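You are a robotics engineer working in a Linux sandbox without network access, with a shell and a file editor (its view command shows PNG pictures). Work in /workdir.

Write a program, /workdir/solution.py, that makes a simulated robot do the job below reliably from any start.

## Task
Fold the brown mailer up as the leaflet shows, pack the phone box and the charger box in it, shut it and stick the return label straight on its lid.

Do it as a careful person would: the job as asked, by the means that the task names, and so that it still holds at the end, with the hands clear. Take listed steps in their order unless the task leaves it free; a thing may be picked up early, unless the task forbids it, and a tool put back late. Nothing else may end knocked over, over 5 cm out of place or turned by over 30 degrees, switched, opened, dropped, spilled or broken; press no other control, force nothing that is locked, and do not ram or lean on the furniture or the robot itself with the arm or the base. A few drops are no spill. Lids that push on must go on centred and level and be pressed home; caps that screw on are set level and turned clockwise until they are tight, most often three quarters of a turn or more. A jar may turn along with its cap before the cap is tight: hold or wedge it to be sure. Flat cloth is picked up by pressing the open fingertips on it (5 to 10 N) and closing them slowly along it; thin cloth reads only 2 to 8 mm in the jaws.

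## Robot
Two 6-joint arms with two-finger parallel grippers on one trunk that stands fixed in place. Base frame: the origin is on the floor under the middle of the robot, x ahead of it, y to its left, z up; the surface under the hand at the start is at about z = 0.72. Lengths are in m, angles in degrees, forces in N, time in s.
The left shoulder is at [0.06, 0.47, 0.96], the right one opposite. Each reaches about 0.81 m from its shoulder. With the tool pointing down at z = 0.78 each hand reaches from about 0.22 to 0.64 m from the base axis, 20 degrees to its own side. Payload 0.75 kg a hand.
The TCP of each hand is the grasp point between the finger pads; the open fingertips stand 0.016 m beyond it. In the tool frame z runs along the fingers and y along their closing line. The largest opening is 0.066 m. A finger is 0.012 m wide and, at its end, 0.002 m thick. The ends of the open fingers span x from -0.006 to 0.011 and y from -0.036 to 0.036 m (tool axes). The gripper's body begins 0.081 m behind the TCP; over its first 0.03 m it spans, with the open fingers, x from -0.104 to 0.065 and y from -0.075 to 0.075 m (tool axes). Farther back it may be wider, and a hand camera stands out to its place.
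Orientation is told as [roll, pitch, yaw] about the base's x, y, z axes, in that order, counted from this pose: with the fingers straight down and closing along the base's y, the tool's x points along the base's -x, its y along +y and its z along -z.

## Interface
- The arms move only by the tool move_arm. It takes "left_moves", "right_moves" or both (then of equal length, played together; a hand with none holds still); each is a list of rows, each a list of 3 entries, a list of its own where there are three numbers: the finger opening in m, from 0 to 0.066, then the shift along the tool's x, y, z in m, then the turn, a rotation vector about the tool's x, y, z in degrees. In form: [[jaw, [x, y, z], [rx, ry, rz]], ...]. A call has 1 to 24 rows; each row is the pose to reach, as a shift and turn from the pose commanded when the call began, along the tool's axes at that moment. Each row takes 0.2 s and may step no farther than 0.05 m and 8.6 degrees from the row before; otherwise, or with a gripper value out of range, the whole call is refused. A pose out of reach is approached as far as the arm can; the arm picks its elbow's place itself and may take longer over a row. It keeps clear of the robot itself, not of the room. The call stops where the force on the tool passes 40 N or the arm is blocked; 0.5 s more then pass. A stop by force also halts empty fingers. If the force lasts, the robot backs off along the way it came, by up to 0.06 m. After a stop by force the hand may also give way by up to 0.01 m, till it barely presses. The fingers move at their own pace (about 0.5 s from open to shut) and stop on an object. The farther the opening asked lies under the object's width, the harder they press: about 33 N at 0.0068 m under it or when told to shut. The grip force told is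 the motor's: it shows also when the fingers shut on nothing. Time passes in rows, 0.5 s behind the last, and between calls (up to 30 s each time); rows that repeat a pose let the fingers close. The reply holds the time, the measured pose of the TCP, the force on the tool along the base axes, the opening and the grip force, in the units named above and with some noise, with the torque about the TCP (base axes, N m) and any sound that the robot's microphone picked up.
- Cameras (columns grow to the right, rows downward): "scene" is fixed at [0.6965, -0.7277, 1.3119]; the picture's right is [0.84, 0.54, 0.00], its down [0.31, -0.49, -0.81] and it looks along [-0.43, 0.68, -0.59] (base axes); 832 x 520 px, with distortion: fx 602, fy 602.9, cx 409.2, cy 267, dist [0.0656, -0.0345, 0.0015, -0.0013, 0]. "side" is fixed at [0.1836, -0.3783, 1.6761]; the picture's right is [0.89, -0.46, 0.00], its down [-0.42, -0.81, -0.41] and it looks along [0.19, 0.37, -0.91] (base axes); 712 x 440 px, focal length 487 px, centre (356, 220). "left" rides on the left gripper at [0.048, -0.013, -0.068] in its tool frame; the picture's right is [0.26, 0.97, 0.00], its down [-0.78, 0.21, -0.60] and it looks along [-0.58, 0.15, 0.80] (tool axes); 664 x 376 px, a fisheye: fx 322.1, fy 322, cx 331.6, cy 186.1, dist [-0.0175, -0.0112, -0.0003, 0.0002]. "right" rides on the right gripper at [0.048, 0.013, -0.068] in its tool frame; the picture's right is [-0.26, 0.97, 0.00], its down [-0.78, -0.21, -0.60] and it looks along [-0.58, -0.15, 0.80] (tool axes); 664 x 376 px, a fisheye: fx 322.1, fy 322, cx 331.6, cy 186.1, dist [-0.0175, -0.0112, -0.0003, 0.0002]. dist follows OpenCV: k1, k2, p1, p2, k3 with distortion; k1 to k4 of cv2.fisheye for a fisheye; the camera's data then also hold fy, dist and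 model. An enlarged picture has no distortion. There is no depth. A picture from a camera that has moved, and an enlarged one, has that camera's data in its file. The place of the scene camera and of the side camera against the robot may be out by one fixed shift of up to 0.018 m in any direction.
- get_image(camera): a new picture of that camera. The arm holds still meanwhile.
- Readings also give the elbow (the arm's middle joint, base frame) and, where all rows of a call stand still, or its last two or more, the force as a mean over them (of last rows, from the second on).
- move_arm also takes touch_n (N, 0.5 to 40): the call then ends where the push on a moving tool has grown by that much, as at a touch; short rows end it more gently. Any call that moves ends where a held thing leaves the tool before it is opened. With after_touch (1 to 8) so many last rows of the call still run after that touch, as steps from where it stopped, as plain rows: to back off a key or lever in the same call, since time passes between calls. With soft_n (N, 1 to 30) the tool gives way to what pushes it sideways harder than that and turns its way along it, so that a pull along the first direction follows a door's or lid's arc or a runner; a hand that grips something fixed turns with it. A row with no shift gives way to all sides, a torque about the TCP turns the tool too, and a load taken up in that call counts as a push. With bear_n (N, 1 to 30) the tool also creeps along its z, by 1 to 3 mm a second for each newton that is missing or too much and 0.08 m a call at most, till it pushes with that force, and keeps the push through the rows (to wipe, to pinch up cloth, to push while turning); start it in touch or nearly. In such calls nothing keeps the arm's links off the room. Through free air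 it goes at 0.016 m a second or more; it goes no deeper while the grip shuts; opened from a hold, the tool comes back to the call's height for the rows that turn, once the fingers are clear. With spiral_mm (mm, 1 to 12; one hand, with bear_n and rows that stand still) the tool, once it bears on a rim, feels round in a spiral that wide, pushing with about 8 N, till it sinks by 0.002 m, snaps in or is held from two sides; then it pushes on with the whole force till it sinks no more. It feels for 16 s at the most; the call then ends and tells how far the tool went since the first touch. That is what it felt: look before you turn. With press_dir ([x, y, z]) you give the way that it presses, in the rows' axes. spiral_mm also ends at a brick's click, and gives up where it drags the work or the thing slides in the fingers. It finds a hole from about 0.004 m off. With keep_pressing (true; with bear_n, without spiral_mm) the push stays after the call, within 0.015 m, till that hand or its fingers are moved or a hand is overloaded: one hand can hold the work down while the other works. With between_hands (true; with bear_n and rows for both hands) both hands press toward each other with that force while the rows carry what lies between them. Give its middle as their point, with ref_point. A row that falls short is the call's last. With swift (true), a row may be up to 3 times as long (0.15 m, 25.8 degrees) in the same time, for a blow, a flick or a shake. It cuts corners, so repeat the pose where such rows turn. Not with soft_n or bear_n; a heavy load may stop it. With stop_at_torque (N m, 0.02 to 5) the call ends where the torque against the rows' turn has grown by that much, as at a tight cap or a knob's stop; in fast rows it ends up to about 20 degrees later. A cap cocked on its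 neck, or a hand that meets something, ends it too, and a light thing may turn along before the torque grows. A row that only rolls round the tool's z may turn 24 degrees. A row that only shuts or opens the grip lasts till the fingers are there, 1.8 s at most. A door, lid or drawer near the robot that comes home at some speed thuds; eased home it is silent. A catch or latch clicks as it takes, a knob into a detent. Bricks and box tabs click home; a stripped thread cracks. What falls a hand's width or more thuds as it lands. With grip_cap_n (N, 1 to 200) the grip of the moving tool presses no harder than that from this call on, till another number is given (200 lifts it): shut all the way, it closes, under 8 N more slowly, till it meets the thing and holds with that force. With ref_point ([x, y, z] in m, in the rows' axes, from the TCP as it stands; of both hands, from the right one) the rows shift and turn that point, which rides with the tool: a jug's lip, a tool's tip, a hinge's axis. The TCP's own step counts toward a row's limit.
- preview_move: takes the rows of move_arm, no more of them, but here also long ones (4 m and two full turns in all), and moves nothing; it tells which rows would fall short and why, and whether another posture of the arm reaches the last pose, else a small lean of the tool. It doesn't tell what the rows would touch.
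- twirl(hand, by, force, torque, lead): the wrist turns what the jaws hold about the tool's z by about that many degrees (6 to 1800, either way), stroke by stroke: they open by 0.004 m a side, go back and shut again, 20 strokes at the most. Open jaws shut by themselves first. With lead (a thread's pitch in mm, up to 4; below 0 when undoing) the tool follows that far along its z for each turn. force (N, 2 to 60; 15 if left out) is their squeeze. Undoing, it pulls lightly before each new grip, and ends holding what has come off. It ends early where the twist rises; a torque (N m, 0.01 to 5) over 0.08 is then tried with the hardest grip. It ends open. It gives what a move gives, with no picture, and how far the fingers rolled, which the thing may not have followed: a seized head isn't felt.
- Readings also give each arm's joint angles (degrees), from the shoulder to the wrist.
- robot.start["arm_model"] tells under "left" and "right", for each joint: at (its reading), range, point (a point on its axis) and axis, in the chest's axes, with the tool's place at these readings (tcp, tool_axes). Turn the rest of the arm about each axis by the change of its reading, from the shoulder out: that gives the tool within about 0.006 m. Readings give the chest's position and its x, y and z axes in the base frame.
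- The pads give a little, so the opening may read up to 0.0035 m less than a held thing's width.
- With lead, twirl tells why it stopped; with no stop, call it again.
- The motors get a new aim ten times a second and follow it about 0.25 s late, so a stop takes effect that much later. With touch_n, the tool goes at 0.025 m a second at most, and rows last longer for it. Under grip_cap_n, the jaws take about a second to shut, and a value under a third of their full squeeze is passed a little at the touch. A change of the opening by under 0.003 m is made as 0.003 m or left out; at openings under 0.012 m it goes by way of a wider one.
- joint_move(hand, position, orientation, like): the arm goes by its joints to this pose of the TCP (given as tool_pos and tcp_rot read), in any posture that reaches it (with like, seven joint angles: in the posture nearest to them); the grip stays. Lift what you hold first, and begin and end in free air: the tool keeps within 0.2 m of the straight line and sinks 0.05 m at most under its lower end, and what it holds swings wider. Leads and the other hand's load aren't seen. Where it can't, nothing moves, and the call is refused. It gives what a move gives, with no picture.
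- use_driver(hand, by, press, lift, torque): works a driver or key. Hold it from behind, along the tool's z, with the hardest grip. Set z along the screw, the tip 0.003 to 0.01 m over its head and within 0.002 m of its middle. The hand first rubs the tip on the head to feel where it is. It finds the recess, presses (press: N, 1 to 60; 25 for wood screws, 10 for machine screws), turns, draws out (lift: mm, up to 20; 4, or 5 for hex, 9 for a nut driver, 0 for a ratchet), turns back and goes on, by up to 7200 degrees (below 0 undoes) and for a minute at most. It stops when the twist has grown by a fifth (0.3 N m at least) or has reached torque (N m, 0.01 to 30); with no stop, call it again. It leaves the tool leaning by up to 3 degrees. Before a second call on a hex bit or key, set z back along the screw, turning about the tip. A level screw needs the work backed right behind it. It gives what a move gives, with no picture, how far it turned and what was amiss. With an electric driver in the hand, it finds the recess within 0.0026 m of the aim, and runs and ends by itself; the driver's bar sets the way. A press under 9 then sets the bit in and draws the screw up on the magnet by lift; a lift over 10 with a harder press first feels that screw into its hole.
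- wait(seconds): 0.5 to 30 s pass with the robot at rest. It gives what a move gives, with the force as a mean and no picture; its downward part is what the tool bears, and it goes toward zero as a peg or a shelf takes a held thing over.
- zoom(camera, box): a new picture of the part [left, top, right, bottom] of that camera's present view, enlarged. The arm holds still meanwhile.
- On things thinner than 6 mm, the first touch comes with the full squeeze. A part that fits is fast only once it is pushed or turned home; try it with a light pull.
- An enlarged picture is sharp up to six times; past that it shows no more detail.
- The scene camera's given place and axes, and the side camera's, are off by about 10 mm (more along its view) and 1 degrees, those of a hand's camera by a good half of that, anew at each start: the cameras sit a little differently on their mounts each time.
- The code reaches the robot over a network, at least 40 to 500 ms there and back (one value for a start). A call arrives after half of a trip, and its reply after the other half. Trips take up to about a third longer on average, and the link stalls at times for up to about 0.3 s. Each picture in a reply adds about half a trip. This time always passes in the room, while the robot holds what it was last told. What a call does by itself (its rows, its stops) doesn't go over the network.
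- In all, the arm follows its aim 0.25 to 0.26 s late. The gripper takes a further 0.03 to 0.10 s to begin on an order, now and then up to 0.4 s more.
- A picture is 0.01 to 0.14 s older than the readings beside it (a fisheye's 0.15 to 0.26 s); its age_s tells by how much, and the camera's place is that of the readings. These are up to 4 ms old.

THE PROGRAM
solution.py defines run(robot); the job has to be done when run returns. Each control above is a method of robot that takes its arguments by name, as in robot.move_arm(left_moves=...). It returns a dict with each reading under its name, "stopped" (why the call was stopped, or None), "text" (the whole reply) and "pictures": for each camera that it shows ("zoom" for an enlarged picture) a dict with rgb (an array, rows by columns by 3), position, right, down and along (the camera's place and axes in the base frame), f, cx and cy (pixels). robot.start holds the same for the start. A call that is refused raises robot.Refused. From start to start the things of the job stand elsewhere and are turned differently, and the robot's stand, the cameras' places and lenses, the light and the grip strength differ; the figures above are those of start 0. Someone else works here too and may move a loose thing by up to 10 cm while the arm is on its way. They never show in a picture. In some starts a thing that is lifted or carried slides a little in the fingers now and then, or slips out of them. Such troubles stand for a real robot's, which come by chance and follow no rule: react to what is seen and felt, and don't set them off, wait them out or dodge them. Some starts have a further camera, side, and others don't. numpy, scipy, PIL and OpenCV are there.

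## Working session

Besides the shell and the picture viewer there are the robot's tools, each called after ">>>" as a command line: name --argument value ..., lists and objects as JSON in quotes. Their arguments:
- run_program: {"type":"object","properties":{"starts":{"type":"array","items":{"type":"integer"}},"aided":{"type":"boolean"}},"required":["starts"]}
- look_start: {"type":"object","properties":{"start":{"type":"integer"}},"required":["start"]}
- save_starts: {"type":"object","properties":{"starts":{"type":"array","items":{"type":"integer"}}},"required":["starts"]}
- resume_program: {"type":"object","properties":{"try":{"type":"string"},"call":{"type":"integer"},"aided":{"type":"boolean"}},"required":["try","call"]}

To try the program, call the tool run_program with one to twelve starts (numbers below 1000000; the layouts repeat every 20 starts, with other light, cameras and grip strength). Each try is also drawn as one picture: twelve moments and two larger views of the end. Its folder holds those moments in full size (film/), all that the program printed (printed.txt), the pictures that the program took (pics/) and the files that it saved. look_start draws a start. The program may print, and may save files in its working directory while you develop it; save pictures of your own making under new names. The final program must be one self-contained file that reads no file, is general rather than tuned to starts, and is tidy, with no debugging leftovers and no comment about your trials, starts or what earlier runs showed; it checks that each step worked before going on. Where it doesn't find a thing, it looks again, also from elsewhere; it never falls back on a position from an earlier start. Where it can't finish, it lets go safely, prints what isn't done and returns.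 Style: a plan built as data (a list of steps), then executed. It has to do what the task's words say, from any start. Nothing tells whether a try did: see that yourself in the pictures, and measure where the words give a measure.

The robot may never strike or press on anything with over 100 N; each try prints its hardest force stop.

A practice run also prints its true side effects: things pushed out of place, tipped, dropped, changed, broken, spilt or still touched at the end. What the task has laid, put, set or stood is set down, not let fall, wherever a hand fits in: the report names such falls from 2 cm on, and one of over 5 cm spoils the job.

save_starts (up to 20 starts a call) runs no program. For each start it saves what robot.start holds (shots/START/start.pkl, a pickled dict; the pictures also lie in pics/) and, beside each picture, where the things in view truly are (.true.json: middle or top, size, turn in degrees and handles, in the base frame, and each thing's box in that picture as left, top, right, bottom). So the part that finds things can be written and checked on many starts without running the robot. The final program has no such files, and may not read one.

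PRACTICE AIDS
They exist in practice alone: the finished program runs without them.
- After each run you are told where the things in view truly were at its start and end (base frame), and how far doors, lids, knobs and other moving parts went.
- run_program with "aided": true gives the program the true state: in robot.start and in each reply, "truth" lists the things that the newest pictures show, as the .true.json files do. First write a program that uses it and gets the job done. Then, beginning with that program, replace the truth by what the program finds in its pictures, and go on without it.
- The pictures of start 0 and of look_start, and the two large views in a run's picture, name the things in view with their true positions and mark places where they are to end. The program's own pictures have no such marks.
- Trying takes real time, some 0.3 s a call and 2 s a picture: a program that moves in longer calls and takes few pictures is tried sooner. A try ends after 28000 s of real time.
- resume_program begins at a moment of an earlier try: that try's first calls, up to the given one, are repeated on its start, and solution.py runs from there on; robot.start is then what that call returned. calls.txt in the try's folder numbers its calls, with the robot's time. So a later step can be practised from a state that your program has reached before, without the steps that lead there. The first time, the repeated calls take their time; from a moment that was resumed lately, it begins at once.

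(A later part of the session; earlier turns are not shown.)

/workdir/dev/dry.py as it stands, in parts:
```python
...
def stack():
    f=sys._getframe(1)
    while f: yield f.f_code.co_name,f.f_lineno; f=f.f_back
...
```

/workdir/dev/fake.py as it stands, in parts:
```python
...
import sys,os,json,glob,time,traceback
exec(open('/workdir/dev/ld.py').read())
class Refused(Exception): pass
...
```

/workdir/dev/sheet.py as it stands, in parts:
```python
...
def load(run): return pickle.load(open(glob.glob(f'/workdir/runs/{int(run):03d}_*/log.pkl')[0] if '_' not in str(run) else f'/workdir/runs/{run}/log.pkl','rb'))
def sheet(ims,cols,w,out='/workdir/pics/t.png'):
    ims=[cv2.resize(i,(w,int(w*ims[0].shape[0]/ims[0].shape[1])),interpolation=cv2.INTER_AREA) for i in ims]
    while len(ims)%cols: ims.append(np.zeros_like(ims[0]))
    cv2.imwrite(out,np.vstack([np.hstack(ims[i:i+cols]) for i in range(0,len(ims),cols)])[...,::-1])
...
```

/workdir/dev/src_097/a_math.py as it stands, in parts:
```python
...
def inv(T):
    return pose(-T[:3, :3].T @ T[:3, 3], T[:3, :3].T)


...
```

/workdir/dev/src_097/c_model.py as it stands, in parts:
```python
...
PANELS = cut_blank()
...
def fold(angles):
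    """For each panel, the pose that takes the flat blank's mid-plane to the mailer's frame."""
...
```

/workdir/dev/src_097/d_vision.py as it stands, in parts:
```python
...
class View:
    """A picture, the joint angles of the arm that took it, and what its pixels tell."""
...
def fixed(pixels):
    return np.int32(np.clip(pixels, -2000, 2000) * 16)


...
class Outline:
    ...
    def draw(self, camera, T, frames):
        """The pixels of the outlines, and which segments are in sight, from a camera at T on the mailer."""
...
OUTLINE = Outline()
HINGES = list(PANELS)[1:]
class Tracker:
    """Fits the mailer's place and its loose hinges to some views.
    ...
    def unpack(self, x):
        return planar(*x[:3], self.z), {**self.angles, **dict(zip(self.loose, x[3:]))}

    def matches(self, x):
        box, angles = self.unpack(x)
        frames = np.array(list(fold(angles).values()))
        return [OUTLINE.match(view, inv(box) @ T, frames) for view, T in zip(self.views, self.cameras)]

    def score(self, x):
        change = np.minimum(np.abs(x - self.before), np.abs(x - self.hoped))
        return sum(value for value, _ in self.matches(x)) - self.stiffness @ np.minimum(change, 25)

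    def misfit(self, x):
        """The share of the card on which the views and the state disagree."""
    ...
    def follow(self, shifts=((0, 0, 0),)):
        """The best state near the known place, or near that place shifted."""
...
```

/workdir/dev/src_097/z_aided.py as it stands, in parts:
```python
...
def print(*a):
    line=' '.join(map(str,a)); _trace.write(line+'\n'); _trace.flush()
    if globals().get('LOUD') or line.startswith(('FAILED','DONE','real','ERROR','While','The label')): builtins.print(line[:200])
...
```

```bash
cd /workdir/src; sed -n 330,460p f_strokes.py; cat g_room.py
```

```text
def wing_stroke(lid=0, left=0, right=0):
    """Fold both wings in, and lower the lid until the side walls hold them."""
    off, downward = wing_grip(48, 93, 16, 16), [on_lid(a, lean(8, 28, 270)) for a in (48, 58, 68, 78, 88)]

    def take(who, wing):
        open_ = wing_grip(lid, wing, 50, 50)
        return (move('turn', open_.but((0, 25, 0), back=90), who=who, flip=False)
                + move('go', open_.but(back=30), open_, who=who, step=15, hold=1) + move('settle', who=who)
                + move('go', wing_grip(lid, wing), who=who, hold=5) + move('feel', who=who, least=0.5, most=6))

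    def let_go(who):
        return (move('go', off, who=who, hold=2) + move('go', off.but(back=25), who=who, step=10)
                + move('go', off.but((0, 25, 50), back=25), who=who, step=20) + move('relax', who=who))

    inward = [wing_grip(0, a) for a in range(16, 97, 16) if a > min(left, right, 90)]
    return (take(OWN, left) + take(OTHER, right) + move('go', *inward, who=BOTH, step=8, turn=6, hold=1)
            + move('go', *[wing_grip(a, 96) for a in range(8, 49, 8)], who=BOTH, step=8, turn=4, hold=2)
            + let_go(OWN) + move('go', downward[0].but((5, 90, 60)), downward[0].but((15, 0, 15)), step=20, hold=1)
            + move('go', downward[0], step=6, hold=1) + let_go(OTHER)
            + move('go', off.but((0, 110, 60), back=25), who=OTHER) + press(HOLD_WALL, 15, OTHER)
            + move('go', *downward[1:], downward[-1].but(push=(0, 0, -4)), step=6, hold=2) + move('dwell', seconds=5)
            + move('go', downward[3], downward[1], step=8) + leave(downward[1].but((0, 10, 60)))
            + release(HOLD_WALL, OTHER))


def tuck_grip(lid, tuck, jaw=3, grip=0):
    p, R = on_panel('tuck', (253.1, 72, 0), back=91, lid=lid, tuck=tuck)
    return Way(p, R @ tool((0, 1, 0), UP), jaw, grip=grip)


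def crease_stroke(lid=65, tuck=0, dwell=8):
    """Take the tuck flap from the side and bend it past square. A lid that lies low may yet spring up."""
    lid = max(lid - 8, min(lid, 52))
    open_, free = tuck_grip(lid, tuck, 66, 66), tuck_grip(44, 62, 14, 14)
    keys = [key for key in ((54, 22), (44, 45), (37, 68), (34, 90), (34, 110)) if key[1] > tuck + 10]
    return (reach(open_.but((0, 0, 25), back=70), open_.but(back=30), open_, flip=True)
            + move('go', tuck_grip(lid, tuck), hold=5) + move('feel', least=0.5, most=6)
            + move('go', *[tuck_grip(*key) for key in keys], step=6, turn=5, hold=1) + move('dwell', seconds=dwell)
            + move('go', tuck_grip(40, 80), tuck_grip(44, 62), step=6, turn=5) + move('go', free, hold=3)
            + move('go', free.but(back=25), step=8) + leave(free.but((0, 0, 25), back=70)))


def corner_grip(lid, tuck, jaw, s, inward, down, v=-42):
    """One fingertip on the tuck flap, s from its crease, and the other on the lid."""
    p = on_panel('tuck', (225.1 + s, v, -2.5), back=91, lid=lid, tuck=tuck)[0]
    hinge = on_lid(lid, DOWN, 0, v).p
    d = unit(on_lid(lid, DOWN, 50, v).p - hinge)
    foot = (p - hinge) @ d
    q = hinge + d * (foot - np.sqrt(jaw ** 2 - norm(p - hinge) ** 2 + foot ** 2))
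    return Way(p, lean(-deg(np.arctan2(q[2] - p[2], q[0] - p[0])), 24, 270), jaw, -1, push=(inward, 0, -down))


def tuck_stroke():
    """Squeeze the tuck flap under the lid and steer its edge in behind the front wall."""
    ways = [corner_grip(*key) for key in (
        (46, 58, 66, 40, 0, 0), (50, 76, 66, 42, 0.5, 0), (52, 92, 62, 42, 1, 0), (53, 108, 56, 40, 1.5, 0),
        (53, 122, 50, 38, 2, 0), (59, 119, 48, 33, 1.5, 1), (65, 114, 48, 28, 1, 2), (70, 108, 50, 24, 1, 4),
        (76, 101, 52, 19, 0, 5))]
    free = ways[-1].but((-8, 0, 3), jaw=66)
    return (reach(ways[0].but((0, 60, 50)), ways[0].but((0, 0, 15)))
            + move('go', *ways[:5], step=5, turn=4, hold=2) + move('settle')
            + move('go', *ways[5:], step=4, turn=3, hold=2) + move('relax')
            + move('go', free, step=5, hold=1) + leave(free.but((0, 0, 55)), free.but((0, 80, 65))))


def shut_stroke(force=15):
    """Press the lid down."""
    ways = [on_lid(a, lean(0, 14, 270), v=0) for a in (66, 70, 80, 89)]
    return (reach(ways[0].but((0, 20, 55)), ways[0].but((0, 0, 15))) + move('go', *ways[1:], step=5, hold=1)
            + move('go', ways[-1].but(push=(0, 0, -force)), hold=3) + release(ways[-1]))


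# How the label is held: the hand's turn from the label's axis, and where the fingertips lie on it.
Hold = namedtuple('Hold', 'turn u v')
LABEL_END = 31                              # u and v count from this far before the label's middle


def label_grip(p, slope, hold, jaw):
    """The label's near end, at p, between fingers that lie one above the other."""
    R = ry(rad(slope)) @ rx(rad(max(0, hold.turn - 60) / 3))
    wrist = -np.cos(rad(hold.turn)), np.sin(rad(hold.turn)), 0
    return Way(p + R @ (hold.u, hold.v, 0), R @ tool(wrist, -UP), jaw)


def aside(way, distance):
    """A waypoint drawn back, on the level, from the label."""
    return way.but(-distance * unit(way.R[:, 2] * [1, 1, 0]))


def peel_stroke(hold, slope, flip):
    """Take the label by the end that overhangs the feeder, in a frame under the label's middle."""
    way = label_grip((-LABEL_END, 0, 74.5 + 10 * np.tan(rad(slope))), slope, hold, 28)
    before = aside(way, 26)
    return (move('turn', before.but((0, 0, 80)), flip=flip) + move('go', before, step=15, hold=1) + move('settle')
            + move('go', way, step=8, hold=1) + move('settle') + move('go', way.but(jaw=0), hold=5)
            + move('go', way.but((0, 0, 25), jaw=0), step=5) + move('go', way.but((0, 0, 90), jaw=0), step=15))


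def show_stroke(hold, flip, v=22):
    """Hold the label over the lid, and bring the other hand's camera to face it."""
    way, viewer = label_grip((-15, v, 136), 38, hold, 0), Way((70, -v + 5, 165), lean(-6, 22, 180), 66)
    return (move('turn', way.but((0, 0, 25)), flip=flip) + move('go', way, step=12, hold=1) + move('settle')
            + move('turn', viewer.but((-30, 150, 0)), who=OTHER, flip=False) + move('go', viewer, who=OTHER, hold=1))


def stick_stroke(hold, v=22):
    """Lay the label on the lid, far end first; the other hand pins it while the fingers slide out."""
    ways = [label_grip((u, v, 61 + max(z, hold.turn / 4.5)), slope, hold, 0) for u, z, slope in (
        (-15, 75, 38), (-15, 50, 38), (-19, 40, 37), (-24, 28, 35), (-28, 16, 33), (-30, 10, 32))]
    pin, free = Way((22, -v, 61), lean(12, 25, 270)), ways[-1].but(jaw=10)
    return (move('go', Way((40, 150, 165), lean(-6, 22, 180), 66), who=OTHER)
            + move('go', *ways[:2], step=12, hold=1) + move('settle')
            + move('go', *ways[2:], step=4, hold=1) + press(pin, 9, OTHER) + move('go', free, hold=4)
            + move('go', aside(free, 24), step=3, hold=1) + move('go', aside(free, 28).but((0, 0, 70)), step=15)
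            + release(pin, OTHER))


def smooth_stroke(v=22):
    """Dab the label down all over with both fingertips."""
    dabs = [Way((0, v + across, 61), lean(0, 15, 270), jaw) for jaw, across in ((18, 15), (18, -15), (58, -15), (58, 15))]
    stroke = reach(dabs[0].but((0, 0, 60)), dabs[0].but((0, 0, 8)))
    for dab in dabs:
        stroke += move('go', dab.but((0, 0, 8)), dab, dab.but(push=(0, 0, -10)), step=6, hold=2)
        stroke += move('go', dab, dab.but((0, 0, 10)), step=8)
    return stroke + leave(dabs[-1].but((0, 0, 70)))


# ---------------------------------------------------------------- room for the strokes

# Solids of the hand, from (x0, x1, y0, y1) at one distance behind the fingertips to the next.
FINGER = (((-2.5, 7.5, 0, 2), 0), ((-9, 14, 1.5, 11.5), 25), ((-22, 25, 4.5, 31), 75), ((-22, 25, 6, 41), 97))
HAND_BODY = ((((-20, 20, -73, 73), 95), ((-20, 20, -73, 73), 115)),
             (((-32, 32, -32, 32), 115), ((-32, 32, -32, 32), 240)),
             (((-110, -60, -22, 22), 110), ((-110, -25, -22, 22), 155)),
             (((35, 65, -30, 30), 82), ((25, 65, -30, 30), 115)))
PLATFORM_X, PLATFORM_TOP = 0.186, 134       # the robot's own stand
FAR_X = 0.625                               # the work stays on this side of the leaflets
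RIGHT_Y = -0.27                             # and on this side of the bench's right part
CARD_ALLOWANCE = 10                         # the card may come this much nearer to a thing than a hand
CELL, CELLS = 5, 241
Bounds = namedtuple('Bounds', 'right left near')     # within these the table is known to be there and free


def skin(sections, step=9):
    """Points on the surface of a solid, in the tool frame (mm)."""
    points = []
    for (a, near), (b, far) in zip(sections, sections[1:]):
        for t in np.linspace(0, 1, int((far - near) / step) + 2):
            x0, x1, y0, y1 = np.add(a, t * np.subtract(b, a))
            corners = np.array([(x0, y0), (x1, y0), (x1, y1), (x0, y1)])
            ring = np.r_[along(corners, step)[0], np.c_[corners, np.zeros(4)]]
            points.append(ring + [0, 0, 16 - near - t * (far - near)])
    return np.vstack(points)


FINGER_SKIN, BODY_SKIN = skin(FINGER), np.vstack([skin(part) for part in HAND_BODY])


def hand_points(T, jaw):
    finger = FINGER_SKIN + [0, jaw / 2, 0]
    return apply(T, np.vstack([finger, finger * [1, -1, 1], BODY_SKIN]) / 1e3)


def stand_gap(T):
    """The gap (mm) that the robot itself reckons between its stand and a hand whose pose reads T."""
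    x, _, z = apply(T, BODY_SKIN / 1e3).T
    return np.maximum((x - PLATFORM_X) * 1e3 + 10, (z - TABLE) * 1e3 - PLATFORM_TOP + 7).min()


def card_points(angles):
    frames = fold(angles)
    return np.vstack([apply(frames[name], along(panel.outline, 3.5)[0]) for name, panel in PANELS.items()])


class Thing(namedtuple('Thing', 'pose size')):
    """A block: the pose of its top's middle, and its length, width and height."""

    def rim(self):
        outline = apply(self.pose, along(rectangle(*self.size[:2]), 0.012, 0)[0])
        return np.r_[outline, self.pose[None, :3, 3]][:, :2]

    def height(self):
        return (self.pose[2, 3] - TABLE) * 1e3


class Sweep:
    """The space that a stroke takes up, in the mailer's frame, and the arms' ways through it."""

    def __init__(self, stroke, side, *shapes):
        self.card = np.vstack([np.zeros((0, 3))] + [card_points(angles) for angles in shapes])
        self.legs, points, commanded = [], [np.zeros((0, 3))], []
        for hand in (1, -1):
            last = None
            for who, verb, ways, options in stroke:
                if hand * side not in who:
                    continue
                if verb == 'turn' or not self.legs:
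                    last = None
                    self.legs.append((hand, options.get('flip', False), []))
                for way in ways:
                    T = way.pose(hand)
                    count = int(max(np.divide(apart(last[0], T), (0.012, 8)))) + 1 if last else 1
                    for t in np.arange(1, count + 1) / count:
                        at, jaw = (blend(last[0], T, t), last[1] + t * (way.jaw - last[1])) if last else (T, way.jaw)
                        points.append(hand_points(at, jaw) * 1e3)
                        commanded.append(points[-1] + UP * way.push[2])
                        if t == 1 or round(t * count) % 3 == 0:
                            self.legs[-1][2].append(at)
                    last = T, way.jaw
        self.points, self.maps = np.vstack(points), {}
        everything = np.r_[self.card, self.points]
        raised = np.vstack(commanded + [self.card[self.card[:, 2] > 70] + (CARD_ALLOWANCE, 0, 0)])
        self.hulls = [cv2.convexHull(np.float32(np.r_[p[p[:, 2] < height, :2], [[0, 0]]]))[:, 0]
                      for p, height in ((raised, PLATFORM_TOP), (everything, 80), (everything, 18))]

    def distances(self, height):
        """A map of the distance (mm) to the nearest swept point below a height."""
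        height = round(height)
        if height not in self.maps:
            maps = []
            for points in (self.card, self.points):
                cells = np.clip(points[points[:, 2] < height, :2] / CELL + CELLS / 2, 0, CELLS - 1).astype(int)
                taken = np.zeros((CELLS, CELLS), np.uint8)
                taken[cells[:, 0], cells[:, 1]] = 1
                taken = cv2.morphologyEx(taken, cv2.MORPH_CLOSE, np.ones((3, 3), np.uint8))
                for outline in cv2.findContours(taken, cv2.RETR_EXTERNAL, cv2.CHAIN_APPROX_SIMPLE)[0]:
                    cv2.fillPoly(taken, [outline], 1)
                outside, inside = (cv2.distanceTransform(m, cv2.DIST_L2, 5) for m in (1 - taken, taken))
                maps.append((np.minimum(outside, CELLS) - inside - 0.5) * CELL)
            self.maps[height] = np.minimum(maps[0] + CARD_ALLOWANCE, maps[1])
        return self.maps[height]

    def clearance(self, places, things):
        """The gap (mm) to the nearest thing for each place (x, y, yaw) of the mailer."""
        x, y, c, s = places[:, :1], places[:, 1:2], np.cos(places[:, 2:]), np.sin(places[:, 2:])
        gap = np.full(len(places), 99.)
        for thing in things:
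            dx, dy = thing.rim()[:, 0] - x, thing.rim()[:, 1] - y
            u, v = (np.clip(w * 1e3 / CELL + CELLS / 2, 0, CELLS - 1).astype(int)
                    for w in (c * dx + s * dy, c * dy - s * dx))
            gap = np.minimum(gap, self.distances(thing.height() + 9)[u, v].min(1))
        return gap

    def margins(self, places, bounds):
        """The gaps (mm) left to the robot's stand, to the far limit, and to the right and left bounds."""
        def extent(hull, axis):
            yaw = places[:, 2:] - axis * np.pi / 2
            return places[:, axis, None] * 1e3 + np.cos(yaw) * hull[:, 0] - np.sin(yaw) * hull[:, 1]

        return np.c_[extent(self.hulls[0], 0).min(1) - PLATFORM_X * 1e3, FAR_X * 1e3 - extent(self.hulls[1], 0).max(1),
                     extent(self.hulls[2], 1).min(1) - bounds.right * 1e3, (bounds.left - places[:, 1]) * 1e3 - 110]

    def leeway(self, place, arms):
        """The least leeway of the joints (degrees) and of the hands (mm) with the mailer at this place."""
        box, least = planar(*place), 99
        for hand, flip, poses in self.legs:
            q = postures(hand, box @ poses[0])[flip]
            to_read = inv(arms[hand].error(q)) @ box
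            for T in poses:
                q = ik(hand, to_read @ T, q)
                least = min(least, leeway(q), stand_gap(to_read @ T))
            if least < -5:
                break
        return least


PLACES = np.array([(x, y, rad(yaw)) for x in np.arange(0.27, 0.451, 0.005)
                   for y in np.arange(-0.16, 0.241, 0.01) for yaw in range(-24, 25, 4)])
SHIFTS = np.array(list(product(np.arange(-0.26, 0.2, 0.01), np.arange(-0.08, 0.12, 0.01), [0])))
Choice = namedtuple('Choice', 'cost option place tow')


def span(places, place):
    """How far places lie from another, in mm, a degree counting as two."""
    return norm((places - place) * (1e3, 1e3, 2 * deg(1)), axis=-1)


def shortfall(value, wanted):
    """A cost that begins where a margin is less than wanted, and rises steeply once none is left."""
    return np.maximum(wanted - value, 0) + 10 * np.maximum(-value, 0)


class Planner:
    """Chooses where on the table the mailer lies for a stroke, and how it is towed there."""

    def __init__(self, arms, things, bounds, errand=None):
        """errand holds the points that a hand passes when it fetches something."""
        self.arms, self.things, self.bounds = arms, things, bounds
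        self.errand = None if errand is None else cKDTree(errand)

    def crowding(self, sweep, places):
        return (2 * shortfall(sweep.clearance(places, self.things), 22)
                + shortfall(sweep.margins(places, self.bounds), 6) @ (3, 1, 1, 1))

    def strain(self, sweep, place):
        cost = 4 * shortfall(sweep.leeway(place, self.arms), 7)
        if self.errand:
            cost += 3 * shortfall(self.errand.query(apply(planar(*place), sweep.card / 1e3))[0].min() * 1e3 - 8, 18)
        return cost

    def cost(self, sweep, place, ideal):
        return self.crowding(sweep, place[None])[0] + self.strain(sweep, place) + 0.15 * span(place, ideal)

    def tow(self, tows, start, end):
        """The cost and the index of the best way to tow the mailer from start to end."""
        path = np.linspace(start, end, 8)
        costs = []
        for sweep in tows:
            margins = sweep.margins(path, self.bounds)
            gaps = np.c_[sweep.clearance(path, self.things) - 12, margins[:, 1:]]
            costs.append(3 * np.maximum(np.minimum(gaps[0], 0) - gaps.min(0), 0).sum()
                         + 3 * shortfall(margins[:, 0].min(), 2)
                         + 4 * shortfall(min(sweep.leeway(place, self.arms) for place in (start, end)), 3))
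            if costs[-1] == 0:
                break
        return min(costs), int(np.argmin(costs))

    def best(self, sweeps, tows, now, ideal, fee, handicap):
        """The cheapest choice of a sweep, a place and, if need be, a tow.

        A tow costs a fee, and each sweep a handicap more than the one before.
        """
        best = min(Choice(self.cost(sweep, now, ideal) + handicap * k, k, now, None) for k, sweep in enumerate(sweeps))
        travel = 0.15 * span(PLACES, ideal) + 0.04 * span(PLACES, now) + fee
        for k, sweep in enumerate(sweeps):
            costs = self.crowding(sweep, PLACES) + travel + handicap * k
            tried = []
            for i in np.argsort(costs):
                if costs[i] >= best.cost or len(tried) > 400:
                    break
                if any(span(PLACES[i], place) < min(excess / 4, 30) for place, excess in tried):
                    continue
                cost = costs[i] + self.strain(sweep, PLACES[i])
                if cost < best.cost:
                    extra, tow = self.tow(tows, now, PLACES[i])
                    cost += extra
                    if cost < best.cost:
                        best = Choice(cost, k, PLACES[i], tow)
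                tried.append((PLACES[i], cost - best.cost))
        return best

    def parking(self, thing, lying, now, needs):
        """The cost and the shift that take a thing clear of some (sweep, place) needs, past the mailer as it lies."""
        x, y = thing.pose[0, 3] + SHIFTS[:, 0], thing.rim()[:, 1].max() + SHIFTS[:, 1]
        fine = (x >= self.bounds.near) & (x <= max(thing.pose[0, 3], 0.58)) & (y <= self.bounds.left + 0.002)
        others = cKDTree(np.vstack([other.rim() for other in self.things]))
        wanted = min(lying.clearance(now[None], [thing])[0], CARD_ALLOWANCE + 6)
        for t in np.linspace(0.1, 1, 10):
            fine &= lying.clearance(now - t * SHIFTS, [thing]) >= wanted
            fine &= others.query(thing.rim() + t * SHIFTS[:, None, :2])[0].min(1) > 0.01 + 0.025 * (t == 1)
        gap = np.min([sweep.clearance(place - SHIFTS, [thing]) for sweep, place in needs], 0)
        costs = np.where(fine, shortfall(gap, 22) + 0.5 * shortfall(gap, 40) + 60 * norm(SHIFTS, axis=1), np.inf)
        return costs.min(), SHIFTS[costs.argmin()]
```

```bash
cd /workdir/src; cat z_aided.py; cat ../dev/ld.py ../dev/ed.py; ls ../dev ../runs | tail -n 150 | tr '\n' ' '
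```

```text
# ---- development harness (logging only)
import pickle, glob, time, traceback, builtins
np.set_printoptions(precision=3,suppress=True,linewidth=170)
_trace=open('trace.txt','w')
def print(*a):
    line=' '.join(map(str,a)); _trace.write(line+'\n'); _trace.flush()
    if globals().get('LOUD') or line.startswith(('FAILED','DONE','real','ERROR','While','The label')): builtins.print(line[:200])
SHORT={'front wall':'front','back wall':'back','lid':'lid','tuck flap':'tuck'}
for w,s,g in(('left','L',1),('right','R',-1)):
    for a,k in(('front ear','front_ear'),('back ear','back_ear'),('lid wing','wing'),('outer wall','outer'),('wall top','top'),('inner wall','inner')): SHORT[w+' '+a]=k+s
class Spy:
    def __init__(s,robot): s.r=robot; s.Refused=robot.Refused; s.start=robot.start; s.truth={}; s.now={}; s.n=0; s.t=0; s.log=[]; s.calls=[]; s.seen(robot.start); s.told={}; s.tag=''
    def seen(s,r):
        s.t=r.get('time',s.t); now={SHORT.get(t['name'].replace('brown mailer ',''),t['name']):t for t in r.get('truth',[])}; s.now.update(now); s.truth.update(now)
        odd=[l for l in r['text'].split('\n') if l.startswith(('stopped','heard')) or 'short' in l and 'joints allow' not in l]
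        if odd: print('   !',round(s.t),re.sub(r'\(the readings.*|; the commanded.*|stopped in |the force on the tool passed its limit|, approached as far as the arm can','',' '.join(odd))[:130])
    def __getattr__(s,name):
        def call(**kw):
            s.n+=1
            try: r=getattr(s.r,name)(**kw)
            except s.Refused as e: print('   refused',name,str(e)[:200]); raise
            s.seen(r)
            if 'left_tool_pos' in r: s.last=r; s.calls.append((s.n,name,s.tag,kw,{k:v for k,v in r.items() if k not in('pictures','truth')}))
            return r
        return call
    def angles(s): return {k:v['now'] for k,v in s.now.items() if k in PANELS}
def wrap(owner,name):
    def deco(f):
        old=owner[name] if isinstance(owner,dict) else getattr(owner,name); new=lambda *a,**k:f(old,*a,**k)
        owner.__setitem__(name,new) if isinstance(owner,dict) else setattr(owner,name,new)
    return deco
@wrap(Driver,'photos')
def _(old,self,*arms):
    s=self.robot; s.now={}; V=old(self,*arms)
    for v in V: s.log.append(dict(c=v.camera,side=v.arm.side,q=v.q,cal=v.arm.calibration,T=v.pose(),width=v.arm.width,tag=s.tag,truth=dict(s.truth),now=list(s.now),t=s.t,hand=v.arm.pose(),other=self.arms[-v.arm.side].pose()))
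    return V
_m=[0]
@wrap(Tracker,'misfit')
def _(old,self,x): _m[0]=old(self,x); return _m[0]
@wrap(Tracker,'search')
def _(old,self,x): print(f'    search (misfit {_m[0]:.3f})'); return old(self,x)
@wrap(Job,'look')
def _(old,self,**ex):
    s=self.robot; before=dict(box=self.box,angles=dict(self.angles),expected=ex,locked=set(self.locked))
    try: return old(self,**ex)
    finally:
        for e in s.log[-2:]: e.update(look=True,before=before,box=self.box,angles=dict(self.angles))
        D=inv(before['box'])@self.box; A={k:v for k,v in self.angles.items() if abs(v-s.told.get(k,0))>3.5}; s.told.update(A); T=s.angles()
        print(f'  {s.t:.0f}s #{len(s.log)-2}',' '.join(f'{k}={v:.0f}' for k,v in A.items()),'| moved',(D[:2,3]*1e3).round().astype(int),int(deg(xy_yaw(D)[2]).round()),f'm{_m[0]*100:.1f}'*int(_m[0]>0.005),*[f'{k}!{T[k]:.0f}' for k in T if abs(T[k]-self.angles[k])>7])
@wrap(Planner,'best')
def _(old,self,sweeps,*a):
    c=old(self,sweeps,*a); _,k,place,tow=c; w=sweeps[k]
    print(f'  plan {c.cost:.0f} opt{k} {place[:2]} {deg(place[2]):.0f} tow={tow} gap {w.clearance(place[None],self.things)[0]:.0f} margin {w.margins(place[None],self.bounds).min():.0f} lee {w.leeway(place,self.arms):.0f} things {len(self.things)}'); return c
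@wrap(Job,'slide')
def _(old,self,name,shift):
    p=self.things[name].pose[:2,3]; print('    slide',name,p,shift[:2]); old(self,name,shift); print('    slid, off by',((self.things[name].pose[:2,3]-p-shift[:2])*1e3).round())
@wrap(Job,'sight_label')
def _(old,self,hold): r=old(self,hold); print('    hold',np.round(hold,1),np.round(r,1)); return r
@wrap(globals(),'calibrate')
def _(old,*a): r=old(*a); print('  misses',(r[1]*1e3).round(1)); return r
@wrap(globals(),'find_blank')
def _(old,*a): r=old(*a); print('  blank',xy_yaw(r[0]),f'{r[1]:.2f}'); return r
@wrap(globals(),'best_spot')
def _(old,views,name,z,middle,radius):
    r=old(views,name,z,middle,radius)
    if radius<0.2 and r[1] is not None: print(f'    in box: {name} {r[0]:.2f}',((r[1][:2,3]-middle)*1e3).round(),deg(xy_yaw(r[1])[2]).round(1))
    return r
@wrap(Job,'note')
def _(old,self,name,T):
    if name not in self.things or apart(T,self.things[name].pose)[0]>0.012: print('    seen',name,T[:2,3],deg(xy_yaw(T)[2]).round())
    old(self,name,T)
@wrap(Job,'sight_box')
def _(old,self,name,g): g=old(self,name,g); print('    grasp',round(g.cost),g.R[:,2].round(2),g.put.jaw); return g
@wrap(Job,'label_skew')
def _(old,self,v): r=old(self,v); print('    skew',r); return r
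@wrap(Job,'back_off')
def _(old,self,*a,**k):
    tb=sys.exc_info()[2]
    if tb: print('    at',[(f.name,f.lineno) for f in traceback.extract_tb(tb)][1:4],f'call {self.robot.n} t {self.robot.t:.0f} #{len(self.robot.log)}'); self.drive.photos(*self.arms.values())
    return old(self,*a,**k)
import sys
_settles=[]
@wrap(Driver,'settle')
def _(old,self,arms):
    n=self.robot.n; a=[norm(x.miss())*1e3 for x in arms]; old(self,arms); b=[norm(x.miss())*1e3 for x in arms]; _settles.append((self.robot.n-n,max(a),max(b)))
    if max(b)>2.5: print(f'    settle {self.robot.t:.0f}s',np.round(a,1),np.round(b,1))
@wrap(Driver,'do_ground')
def _(old,self,arms,f):
    old(self,arms,f)
    if abs(arms[0].rise)>0.0025: print(f'    ground {self.robot.t:.0f}s {arms[0].name} {arms[0].rise*1e3:.1f}')
def checkpoint(job,i):
    s=job.robot; st=dict(i=i,cal={k:a.calibration for k,a in job.arms.items()},rows={k:tuple([a.row.command,tuple(a.row.aim),a.row.q,a.trailing,a.trim]) for k,a in job.arms.items()},things={k:tuple(t) for k,t in job.things.items()},told=s.told,
        job={k:(tuple(v) if k in('bounds','hold') and v else v) for k,v in vars(job).items() if k not in('robot','drive','arms','things')},t=s.t,n=s.n)
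    pickle.dump(st,open(f'ck{i:02d}.pkl','wb'))
def restore(job,path):
    st=pickle.load(open(path,'rb')); s=job.robot; vars(job).update(st['job']); s.told=st['told']; job.things={k:Thing(*t) for k,t in st['things'].items()}
    for k,a in job.arms.items(): a.calibration=st['cal'][k]; c,aim,q,a.trailing,a.trim=st['rows'][k]; a.row=Row(c,Aim(*aim),q)
    if job.bounds: job.bounds=Bounds(*(tuple(job.bounds)+(0.215,))[:3])
    s.n+=st['n']; return st['i']
def run(robot):
    s=Spy(robot); job=Job(s); first=0; t0=time.time()
    try:
        if RESUME and robot.start["time"]>5: first=restore(job,min((f'/workdir/runs/{r}/ck{i:02d}.pkl' for r,i in RESUME),key=lambda p:abs(pickle.load(open(p,'rb'))['t']-robot.start['time'])))
        if first and "PREP" in globals(): first=PREP(job) or first
        for i,step in list(enumerate(PLAN))[first:(LAST if first else globals().get("LAST0",99))+1]:
            checkpoint(job,i); print(f'{i} {step.title} @{s.n}'); s.tag=step.title
            if not job.carry_out(step._replace(tries=min(step.tries,TRIES))): print('FAILED',step.title); job.back_off(); break
        else: checkpoint(job,min(LAST+1,len(PLAN))); print('DONE @',s.n)
    except Exception as e: print('ERROR',repr(e),[(f.name,f.lineno) for f in traceback.extract_tb(e.__traceback__)])
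    print('settles',np.mean(_settles+[(0,0,0)],0).round(1)); print('real',round(time.time()-t0)); pickle.dump(s.log,open('log.pkl','wb')); pickle.dump(s.calls,open('calls.pkl','wb'))

TRACE=globals().get('TRACE')
if TRACE:
    _go=Driver.do_go; _last={}
    def traced(self,arms,frame,*ways,**o):
        s=self.robot; mode=TRACE(s,arms,ways,o)
        if not mode: return _go(self,arms,frame,*ways,**o)
        for k,w in enumerate(ways):
            try: _go(self,arms,frame,w,**{**o,'hold':o.get('hold',0) if k==len(ways)-1 else 0})
            finally:
                if mode>1: self.photos(*[arms[0],self.arms[-arms[0].side]][:mode-1])
                A={k:v for k,v in s.angles().items() if abs(v-_last.setdefault(k,v))>1.5}; _last.update(A); out=''
                for a in arms:
                    tip=apply(inv(frame)@a.pose(),w.offset(a.side))*1e3*[1,a.side,1]; F=frame[:3,:3].T@s.last[a.name+'_contact_force']*[1,a.side,1]
                    out+=f' {a.name[0]} d{(tip-w.p).round().astype(int)} F{F.round().astype(int)} w{a.width*1e3:.1f}/{a.grip:.0f}'
                print(f'#{len(s.log)-1} {w.p.round().astype(int)}{out}',' '.join(f'{k}={v:.1f}' for k,v in A.items()))
    Driver.do_go=traced
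import sys,os,pickle,glob,json
sys.path.insert(0,'/workdir/dev')
from sheet import load,sheet
for _f in 'a_math b_arms c_model d_vision e_calib f_strokes g_room h_job'.split(): exec(compile(open(f'/workdir/src/{_f}.py').read(),_f,'exec'))
np.set_printoptions(precision=3,suppress=True,linewidth=170)
def calls(run): return pickle.load(open(glob.glob(f'/workdir/runs/{run}/calls.pkl')[0],'rb'))
def ck(run,i): return pickle.load(open(glob.glob(f'/workdir/runs/{run}/ck{i:02d}.pkl')[0],'rb'))
def tips(run,t0,t1,i,sides=(1,-1)):
    st=ck(run,i); arms={s:Arm(n) for s,n in ((1,'left'),(-1,'right')) if s in sides}
    for s in arms: arms[s].calibration=st['cal'][s]
    for n,name,tag,kw,r in calls(run):
        if t0<=r['time']<=t1:
            out=''
            for s,a in arms.items():
                a.update(r); out+=f" {a.name[0]} {(apply(inv(st['job']['box'])@a.pose(),TIP)*1e3).round(1)} F{np.round(r[a.name+'_contact_force'])} w{a.width*1e3:.1f}"
            print(n,round(r['time']),out)
def sub(f,a,b,n=1):
    f='/workdir/src/'+f; s=open(f).read(); assert s.count(a)>=1,(f,a); open(f,'w').write(s.replace(a,b) if n==0 else s.replace(a,b,n))
def cut(f,a,b,new):
    f='/workdir/src/'+f; s=open(f).read(); i=s.index(a); j=s.index(b,i) if b else len(s); open(f,'w').write(s[:i]+new+s[j:])
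017_start19 018_start19 019_start19 020_start19 021_start19 022_start19 023_start19 024_start16 025_start16 026_start16 027_start16 028_start16 029_start16 030_start16 031_start16 032_start16 033_start16 034_start16 035_start16 036_start16 037_start16 038_start16 039_start16 040_start16 041_start16 042_start16 043_start16 044_start16 045_start16 046_start16 047_start16 048_start16 049_start16 050_start16 051_start16 052_start16 053_start16 054_start16 055_start16 056_start16 057_start0 058_start0 058_start2 058_start4 059_start4 060_start4 061_start0 061_start4 061_start9 062_start0 063_start0 064_start4 065_start4 066_start4 067_start4 068_start4 069_start4 070_start4 071_start4 072_start4 073_start4 074_start13 074_start17 074_start18 074_start2 074_start6 074_start9 075_start17 076_start3 076_start5 076_start6 077_start5 078_start3 079_start3 080_start3 081_start1 081_start17 081_start18 081_start2 081_start3 081_start6 082_start1 082_start10 082_start13 082_start17 082_start18 082_start3 083_start2 084_start1 084_start10 084_start13 084_start17 084_start18 084_start3 085_start2 086_start18 087_start1 088_start18 089_start1 090_start22 090_start26 090_start28 090_start34 090_start37 090_start38 091_start23 091_start26 091_start37 092_start37 093_start26 094_start26 095_start20 095_start21 095_start24 095_start25 095_start27 095_start29 095_start30 095_start31 096_start32 096_start33 096_start35 096_start36 096_start39 096_start40 096_start43 096_start46 096_start48 096_start54 097_start41 097_start42 097_start50 097_start53 097_start57 097_start58 097_start59 097_start60 097_start68 097_start80 098_start57 099_start61 099_start62 099_start63 099_start70 099_start73 099_start74 099_start77 099_start78 099_start81 099_start93 
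```

```bash
cd /workdir; sed -n '/^14 /,$p' runs/099_start70/trace.txt | head -30; cat dev/sheet.py | head -40; nproc; ls dev
```

```text
14 fold the wings in @823
  plan 4 opt0 [ 0.405 -0.006] 12 tow=None gap 82 margin 8 lee 12 things 2
  1445s #104 lid=78 wingL=88 wingR=-32 | moved [0 2] 2  wingR!88
  plan 5 opt0 [ 0.405 -0.004] 14 tow=None gap 82 margin 9 lee 13 things 2
   refused joint_move it found no way there; nothing moved
   refused joint_move it found no way there; nothing moved
   ! 1462 left hand out of reach: row 1 (row 1: the arm would meet the robot's body; short by 0.035 m and 7.0 degrees)
While trying to fold the wings in: the left arm falls short
    at [('fold_wings', 2016), ('work', 1795), ('perform', 460)] call 877 t 1462 #106
  1471s #108  | moved [0 0] -1  wingR!88
  plan 5 opt0 [ 0.405 -0.004] 13 tow=None gap 82 margin 9 lee 13 things 2
   refused joint_move it found no way there; nothing moved
   refused joint_move it found no way there; nothing moved
   ! 1488 left hand out of reach: row 1 (row 1: the arm would meet the robot's body; short by 0.035 m and 7.0 degrees)
While trying to fold the wings in: the left arm falls short
    at [('fold_wings', 2016), ('work', 1795), ('perform', 460)] call 893 t 1488 #110
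   ! 1491 left hand out of reach: row 1 (row 1: the arm would meet the robot's body; short by 0.003 m and 0.0 degrees)
  1496s #112  | moved [0 0] 0  wingR!88
  plan 5 opt0 [ 0.405 -0.003] 13 tow=None gap 82 margin 9 lee 13 things 2
   refused joint_move it found no way there; nothing moved
   refused joint_move it found no way there; nothing moved
   ! 1513 left hand out of reach: row 1 (row 1: the arm would meet the robot's body; short by 0.037 m and 7.0 degrees)
While trying to fold the wings in: the left arm falls short
    at [('fold_wings', 2016), ('work', 1795), ('perform', 460)] call 909 t 1513 #114
  1522s #116  | moved [0 0] 0  wingR!88
  plan 5 opt0 [ 0.405 -0.003] 13 tow=None gap 82 margin 9 lee 13 things 2
   refused joint_move it found no way there; nothing moved
   refused joint_move it found no way there; nothing moved
   ! 1538 left hand out of reach: row 1 (row 1: the arm would meet the robot's body; short by 0.034 m and 7.0 degrees)
While trying to fold the wings in: the left arm falls short
import sys,pickle,glob,numpy as np,cv2
def load(run): return pickle.load(open(glob.glob(f'/workdir/runs/{int(run):03d}_*/log.pkl')[0] if '_' not in str(run) else f'/workdir/runs/{run}/log.pkl','rb'))
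def sheet(ims,cols,w,out='/workdir/pics/t.png'):
    ims=[cv2.resize(i,(w,int(w*ims[0].shape[0]/ims[0].shape[1])),interpolation=cv2.INTER_AREA) for i in ims]
    while len(ims)%cols: ims.append(np.zeros_like(ims[0]))
    cv2.imwrite(out,np.vstack([np.hstack(ims[i:i+cols]) for i in range(0,len(ims),cols)])[...,::-1])
if __name__=='__main__':
    L=load(sys.argv[1])
    if len(sys.argv)==2:
        print(' | '.join(f"{i}:{'LR'[e['side']<0]}{'*' if e.get('look') else ''} {e['t']:.0f}" for i,e in enumerate(L)))
    else:
        ims=[]
        for i in eval(sys.argv[4]):
            im=L[i]['c']['rgb'].copy(); cv2.putText(im,f"{i} {'LR'[L[i]['side']<0]} {L[i]['t']:.0f}",(5,25),0,0.8,(255,255,0),2); ims.append(im)
        sheet(ims,int(sys.argv[2]),int(sys.argv[3]))
2
a1.py
a2.py
a3.py
a4.py
a5.py
a6.py
a7.py
a8.py
base.py
body.py
cal6.pkl
calib.py
calls.py
chk.py
clk.py
d_vision_old.py
dbg.py
dry.py
e1.py
e2.py
e3.py
e4.py
e5.py
e6.py
e7.py
e8.py
e9.py
ed.py
exp.py
fake.py
fk.sh
fr.py
h_job_old.py
hh.py
hh2.py
lay.py
ld.py
lee.py
mk.sh
mkset.py
ml.py
model.py
outl.py
ov.py
p1.py
p2.py
p3.py
p4.py
p5.py
paths.py
q1.py
q2.py
rolls.py
rolls2.py
set
sheet.py
src_076
src_081
src_090
src_097
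steps.py
t1.py
t2.py
top.py
tows.py
util.py
v1.py
v2.py
v2.sh
v3.py
v4.py
v5.py
v6.py
x_57.py
x_hold.py
x_reroll.py
x_tow.py
z_aided_old.py
```

```bash
cd /workdir; cat > dev/w1.py <<'EOF'
exec(open('/workdir/dev/ld.py').read())
def views_of(L,i):
    V=[]
    for e in L[i:i+2]:
        v=View(e['c']); v.as_read=e['T']; V.append(v)
    return V
def tracker_of(L,i):
    b=L[i]['before']; free=[n for n in HINGES if n not in b['locked']]
    ex={n:a for n,a in b['expected'].items() if n in free}
    return Tracker(views_of(L,i),b['box'],b['angles'],ex,[n for n in free if n in ex or abs(b['angles'][n])>3])
def overlay(t,x):
    box,angles=t.unpack(x); frames=np.array(list(fold(angles).values())); ims=[]
    for v,T in zip(t.views,t.cameras):
        px,seen=OUTLINE.draw(v.camera,inv(box)@T,frames); im=v.camera['rgb'].copy()
        seg=np.stack([px,px[OUTLINE.next]],1)[seen]
        cv2.polylines(im,list(fixed(seg)),False,(0,255,0),1,cv2.LINE_AA,4); ims.append(im)
    return ims
if __name__=='__main__':
    L=load('099_start70'); t=tracker_of(L,104); x=t.follow(); print(t.loose,x)
    k=3+t.loose.index('wingR')
    for a in range(-32,112,8):
        y=x.copy(); y[k]=a; print(a,round(t.score(y)),[round(m[0]) for m in t.matches(y)],round(t.misfit(y),3))
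    y=x.copy(); y[k]=88
    sheet(overlay(t,x)+overlay(t,y),2,664)
EOF
python3 dev/w1.py
```

```text
['lid', 'wingL', 'wingR'] [  0.405  -0.004   0.241  78.     88.    -32.   ]
-32 44267 [22353, 21990] 0.0
-24 44005 [22356, 21723] 0.0
-16 43694 [22356, 21396] 0.0
-8 43669 [22362, 21349] 0.0
0 43709 [22367, 21367] 0.0
8 43724 [22372, 21394] 0.0
16 43769 [22382, 21445] 0.0
24 43747 [22312, 21508] 0.0
32 43792 [22303, 21565] 0.0
40 43840 [22304, 21613] 0.0
48 43870 [22304, 21642] 0.0
56 43911 [22305, 21682] 0.0
64 43996 [22307, 21763] 0.0
72 44097 [22310, 21845] 0.0
80 44143 [22314, 21871] 0.0
88 44182 [22318, 21890] 0.0
96 44170 [22325, 21887] 0.0
104 44146 [22334, 21871] 0.0
```

View /workdir/pics/t.png

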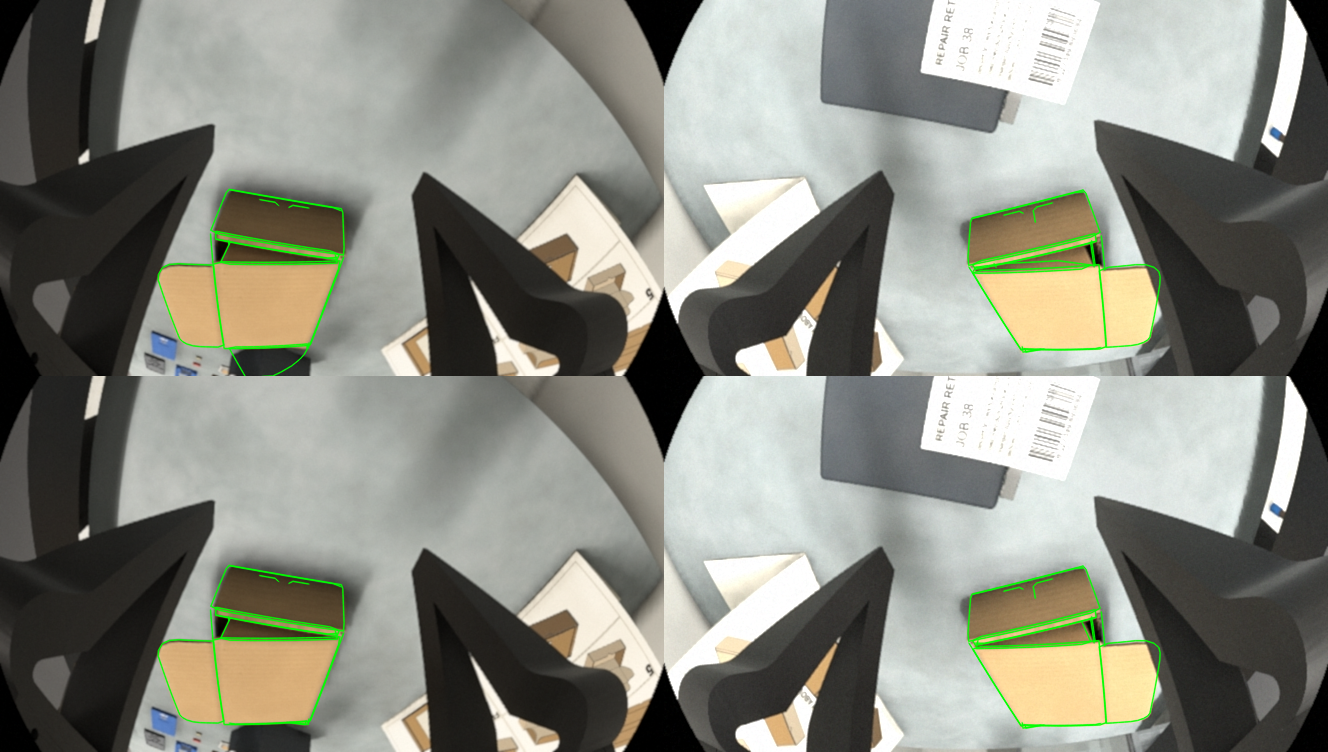

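```bash
cd /workdir; grep -h "settle " runs/09[5-9]_*/trace.txt | awk '{print}' | head -40; grep -h "settles" runs/099_*/trace.txt; cat > dev/w2.py <<'EOF'
exec(open('/workdir/dev/ld.py').read())
lo={}
for p in sorted(glob.glob('/workdir/runs/09[5-9]_*/log.pkl')):
    L=pickle.load(open(p,'rb'))
    for e in L:
        if e.get('look') and e['side']>0:
            for k in e['now']:
                if k in PANELS: lo.setdefault(k.rstrip('LR'),[]).append(e['truth'][k]['now'])
for k,v in lo.items(): print(k,np.percentile(v,[0,1,99,100]))
EOF
python3 dev/w2.py
```

```text
    settle 1087s [2.1] [3.3]
    settle 164s [2.2] [2.7]
    settle 488s [3.7] [3.]
    settle 1309s [1.7] [3.5]
    settle 1560s [3.5] [3.8]
    settle 947s [4.3] [3.1]
    settle 682s [1.7] [2.5]
    settle 1461s [1.6] [2.7]
    settle 525s [3.6] [2.7]
    settle 683s [1.4] [3.7]
    settle 1007s [2.] [6.]
    settle 1685s [2.7] [3.9]
    settle 1785s [1.5] [2.8]
    settle 632s [1.8] [2.7]
    settle 1153s [2.9] [3.]
    settle 164s [2.8] [2.8]
    settle 704s [3.8] [3.7]
    settle 616s [4.7] [4.3]
    settle 592s [2.7] [2.5]
    settle 1185s [1.7] [3.3]
    settle 1242s [3.] [5.4]
    settle 1229s [5.4] [3.6]
    settle 174s [2.6] [3.]
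    settle 1070s [3.1] [3.3]
    settle 1359s [1.8] [3.2]
    settle 1344s [3.6] [3.1]
    settle 1387s [12.9] [13.6]
    settle 1496s [1.7] [2.8]
    settle 584s [1.6] [3.4]
    settle 974s [1.7] [3.4]
    settle 1319s [3.4] [3.2]
    settle 1326s [4.4] [3.1]
    settle 1128s [1.4] [3.1]
    settle 1316s [2.3] [4.4]
    settle 1670s [2.9] [2.6]
    settle 1743s [4.7] [3.6]
    settle 1196s [1.4] [3.2]
    settle 1557s [1.8] [3.8]
    settle 1048s [4.] [2.7]
    settle 1115s [2.1] [3.]
settles [2.3 1.9 0.9]
settles [1.1 1.6 0.8]
settles [1.9 1.9 1. ]
settles [2.5 2.4 1. ]
settles [2.4 2.2 0.8]
settles [1.6 1.9 0.8]
settles [2. 2. 1.]
settles [2.7 2.2 1. ]
settles [2.3 2.1 0.9]
settles [1.6 1.7 0.9]
inner [ -0.3    -0.     98.611 101.6  ]
top [-1.2 -0.7 95.  95.1]
back_ear [-10.8   -10.277  91.4    98.3  ]
outer [-0.1  0.  89.6 89.6]
wing [-1.4 -1.2 88.9 89. ]
front_ear [-18.1 -16.7  90.   93.4]
```

```bash
cd /workdir; grep -B6 -A4 "settle 1387s" runs/09[5-9]_*/trace.txt | cut -c1-190; grep -c "settle " runs/09[5-9]_*/trace.txt | cut -d/ -f2,3 | sed 's/\/trace.txt//' | tr '\n' ' '
```

```text
runs/097_start80/trace.txt-  plan 3 opt0 [0.409 0.002] -3 tow=None gap 99 margin 99 lee 19 things 2
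runs/097_start80/trace.txt-  1316s #83 lid=48 tuck=55 | moved [1 2] 0 
runs/097_start80/trace.txt-16 tuck the flap in @755
runs/097_start80/trace.txt-    settle 1344s [3.6] [3.1]
runs/097_start80/trace.txt-  1361s #85 lid=66 tuck=104 | moved [ 6 -3] -5 
runs/097_start80/trace.txt-  plan 5 opt0 [0.416 0.   ] -9 tow=None gap 99 margin 106 lee 15 things 2
runs/097_start80/trace.txt:    settle 1387s [12.9] [13.6]
runs/097_start80/trace.txt-While trying to tuck the flap in: the left hand does not hold what it should
runs/097_start80/trace.txt-    at [('tuck_in', 2016), ('crease_tuck', 2012), ('work', 1781)] call 802 t 1390 #87
runs/097_start80/trace.txt-  1413s #89 lid=40 tuck=72 | moved [ 2 -4] -2 
runs/097_start80/trace.txt-  1459s #91 lid=80 tuck=91 | moved [-1  2] 0 
095_start20:0 095_start21:0 095_start24:0 095_start25:0 095_start27:1 095_start29:0 095_start30:4 095_start31:0 096_start32:1 096_start33:2 096_start35:1 096_start36:0 096_start39:0 096_start40:2 096_start43:0 096_start46:2 096_start48:2 096_start54:2 097_start41:1 097_start42:1 097_start50:0 097_start53:2 097_start57:1 097_start58:0 097_start59:0 097_start60:1 097_start68:2 097_start80:2 098_start57:0 099_start61:1 099_start62:0 099_start63:1 099_start70:2 099_start73:0 099_start74:1 099_start77:4 099_start78:2 099_start81:1 099_start93:3 
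```

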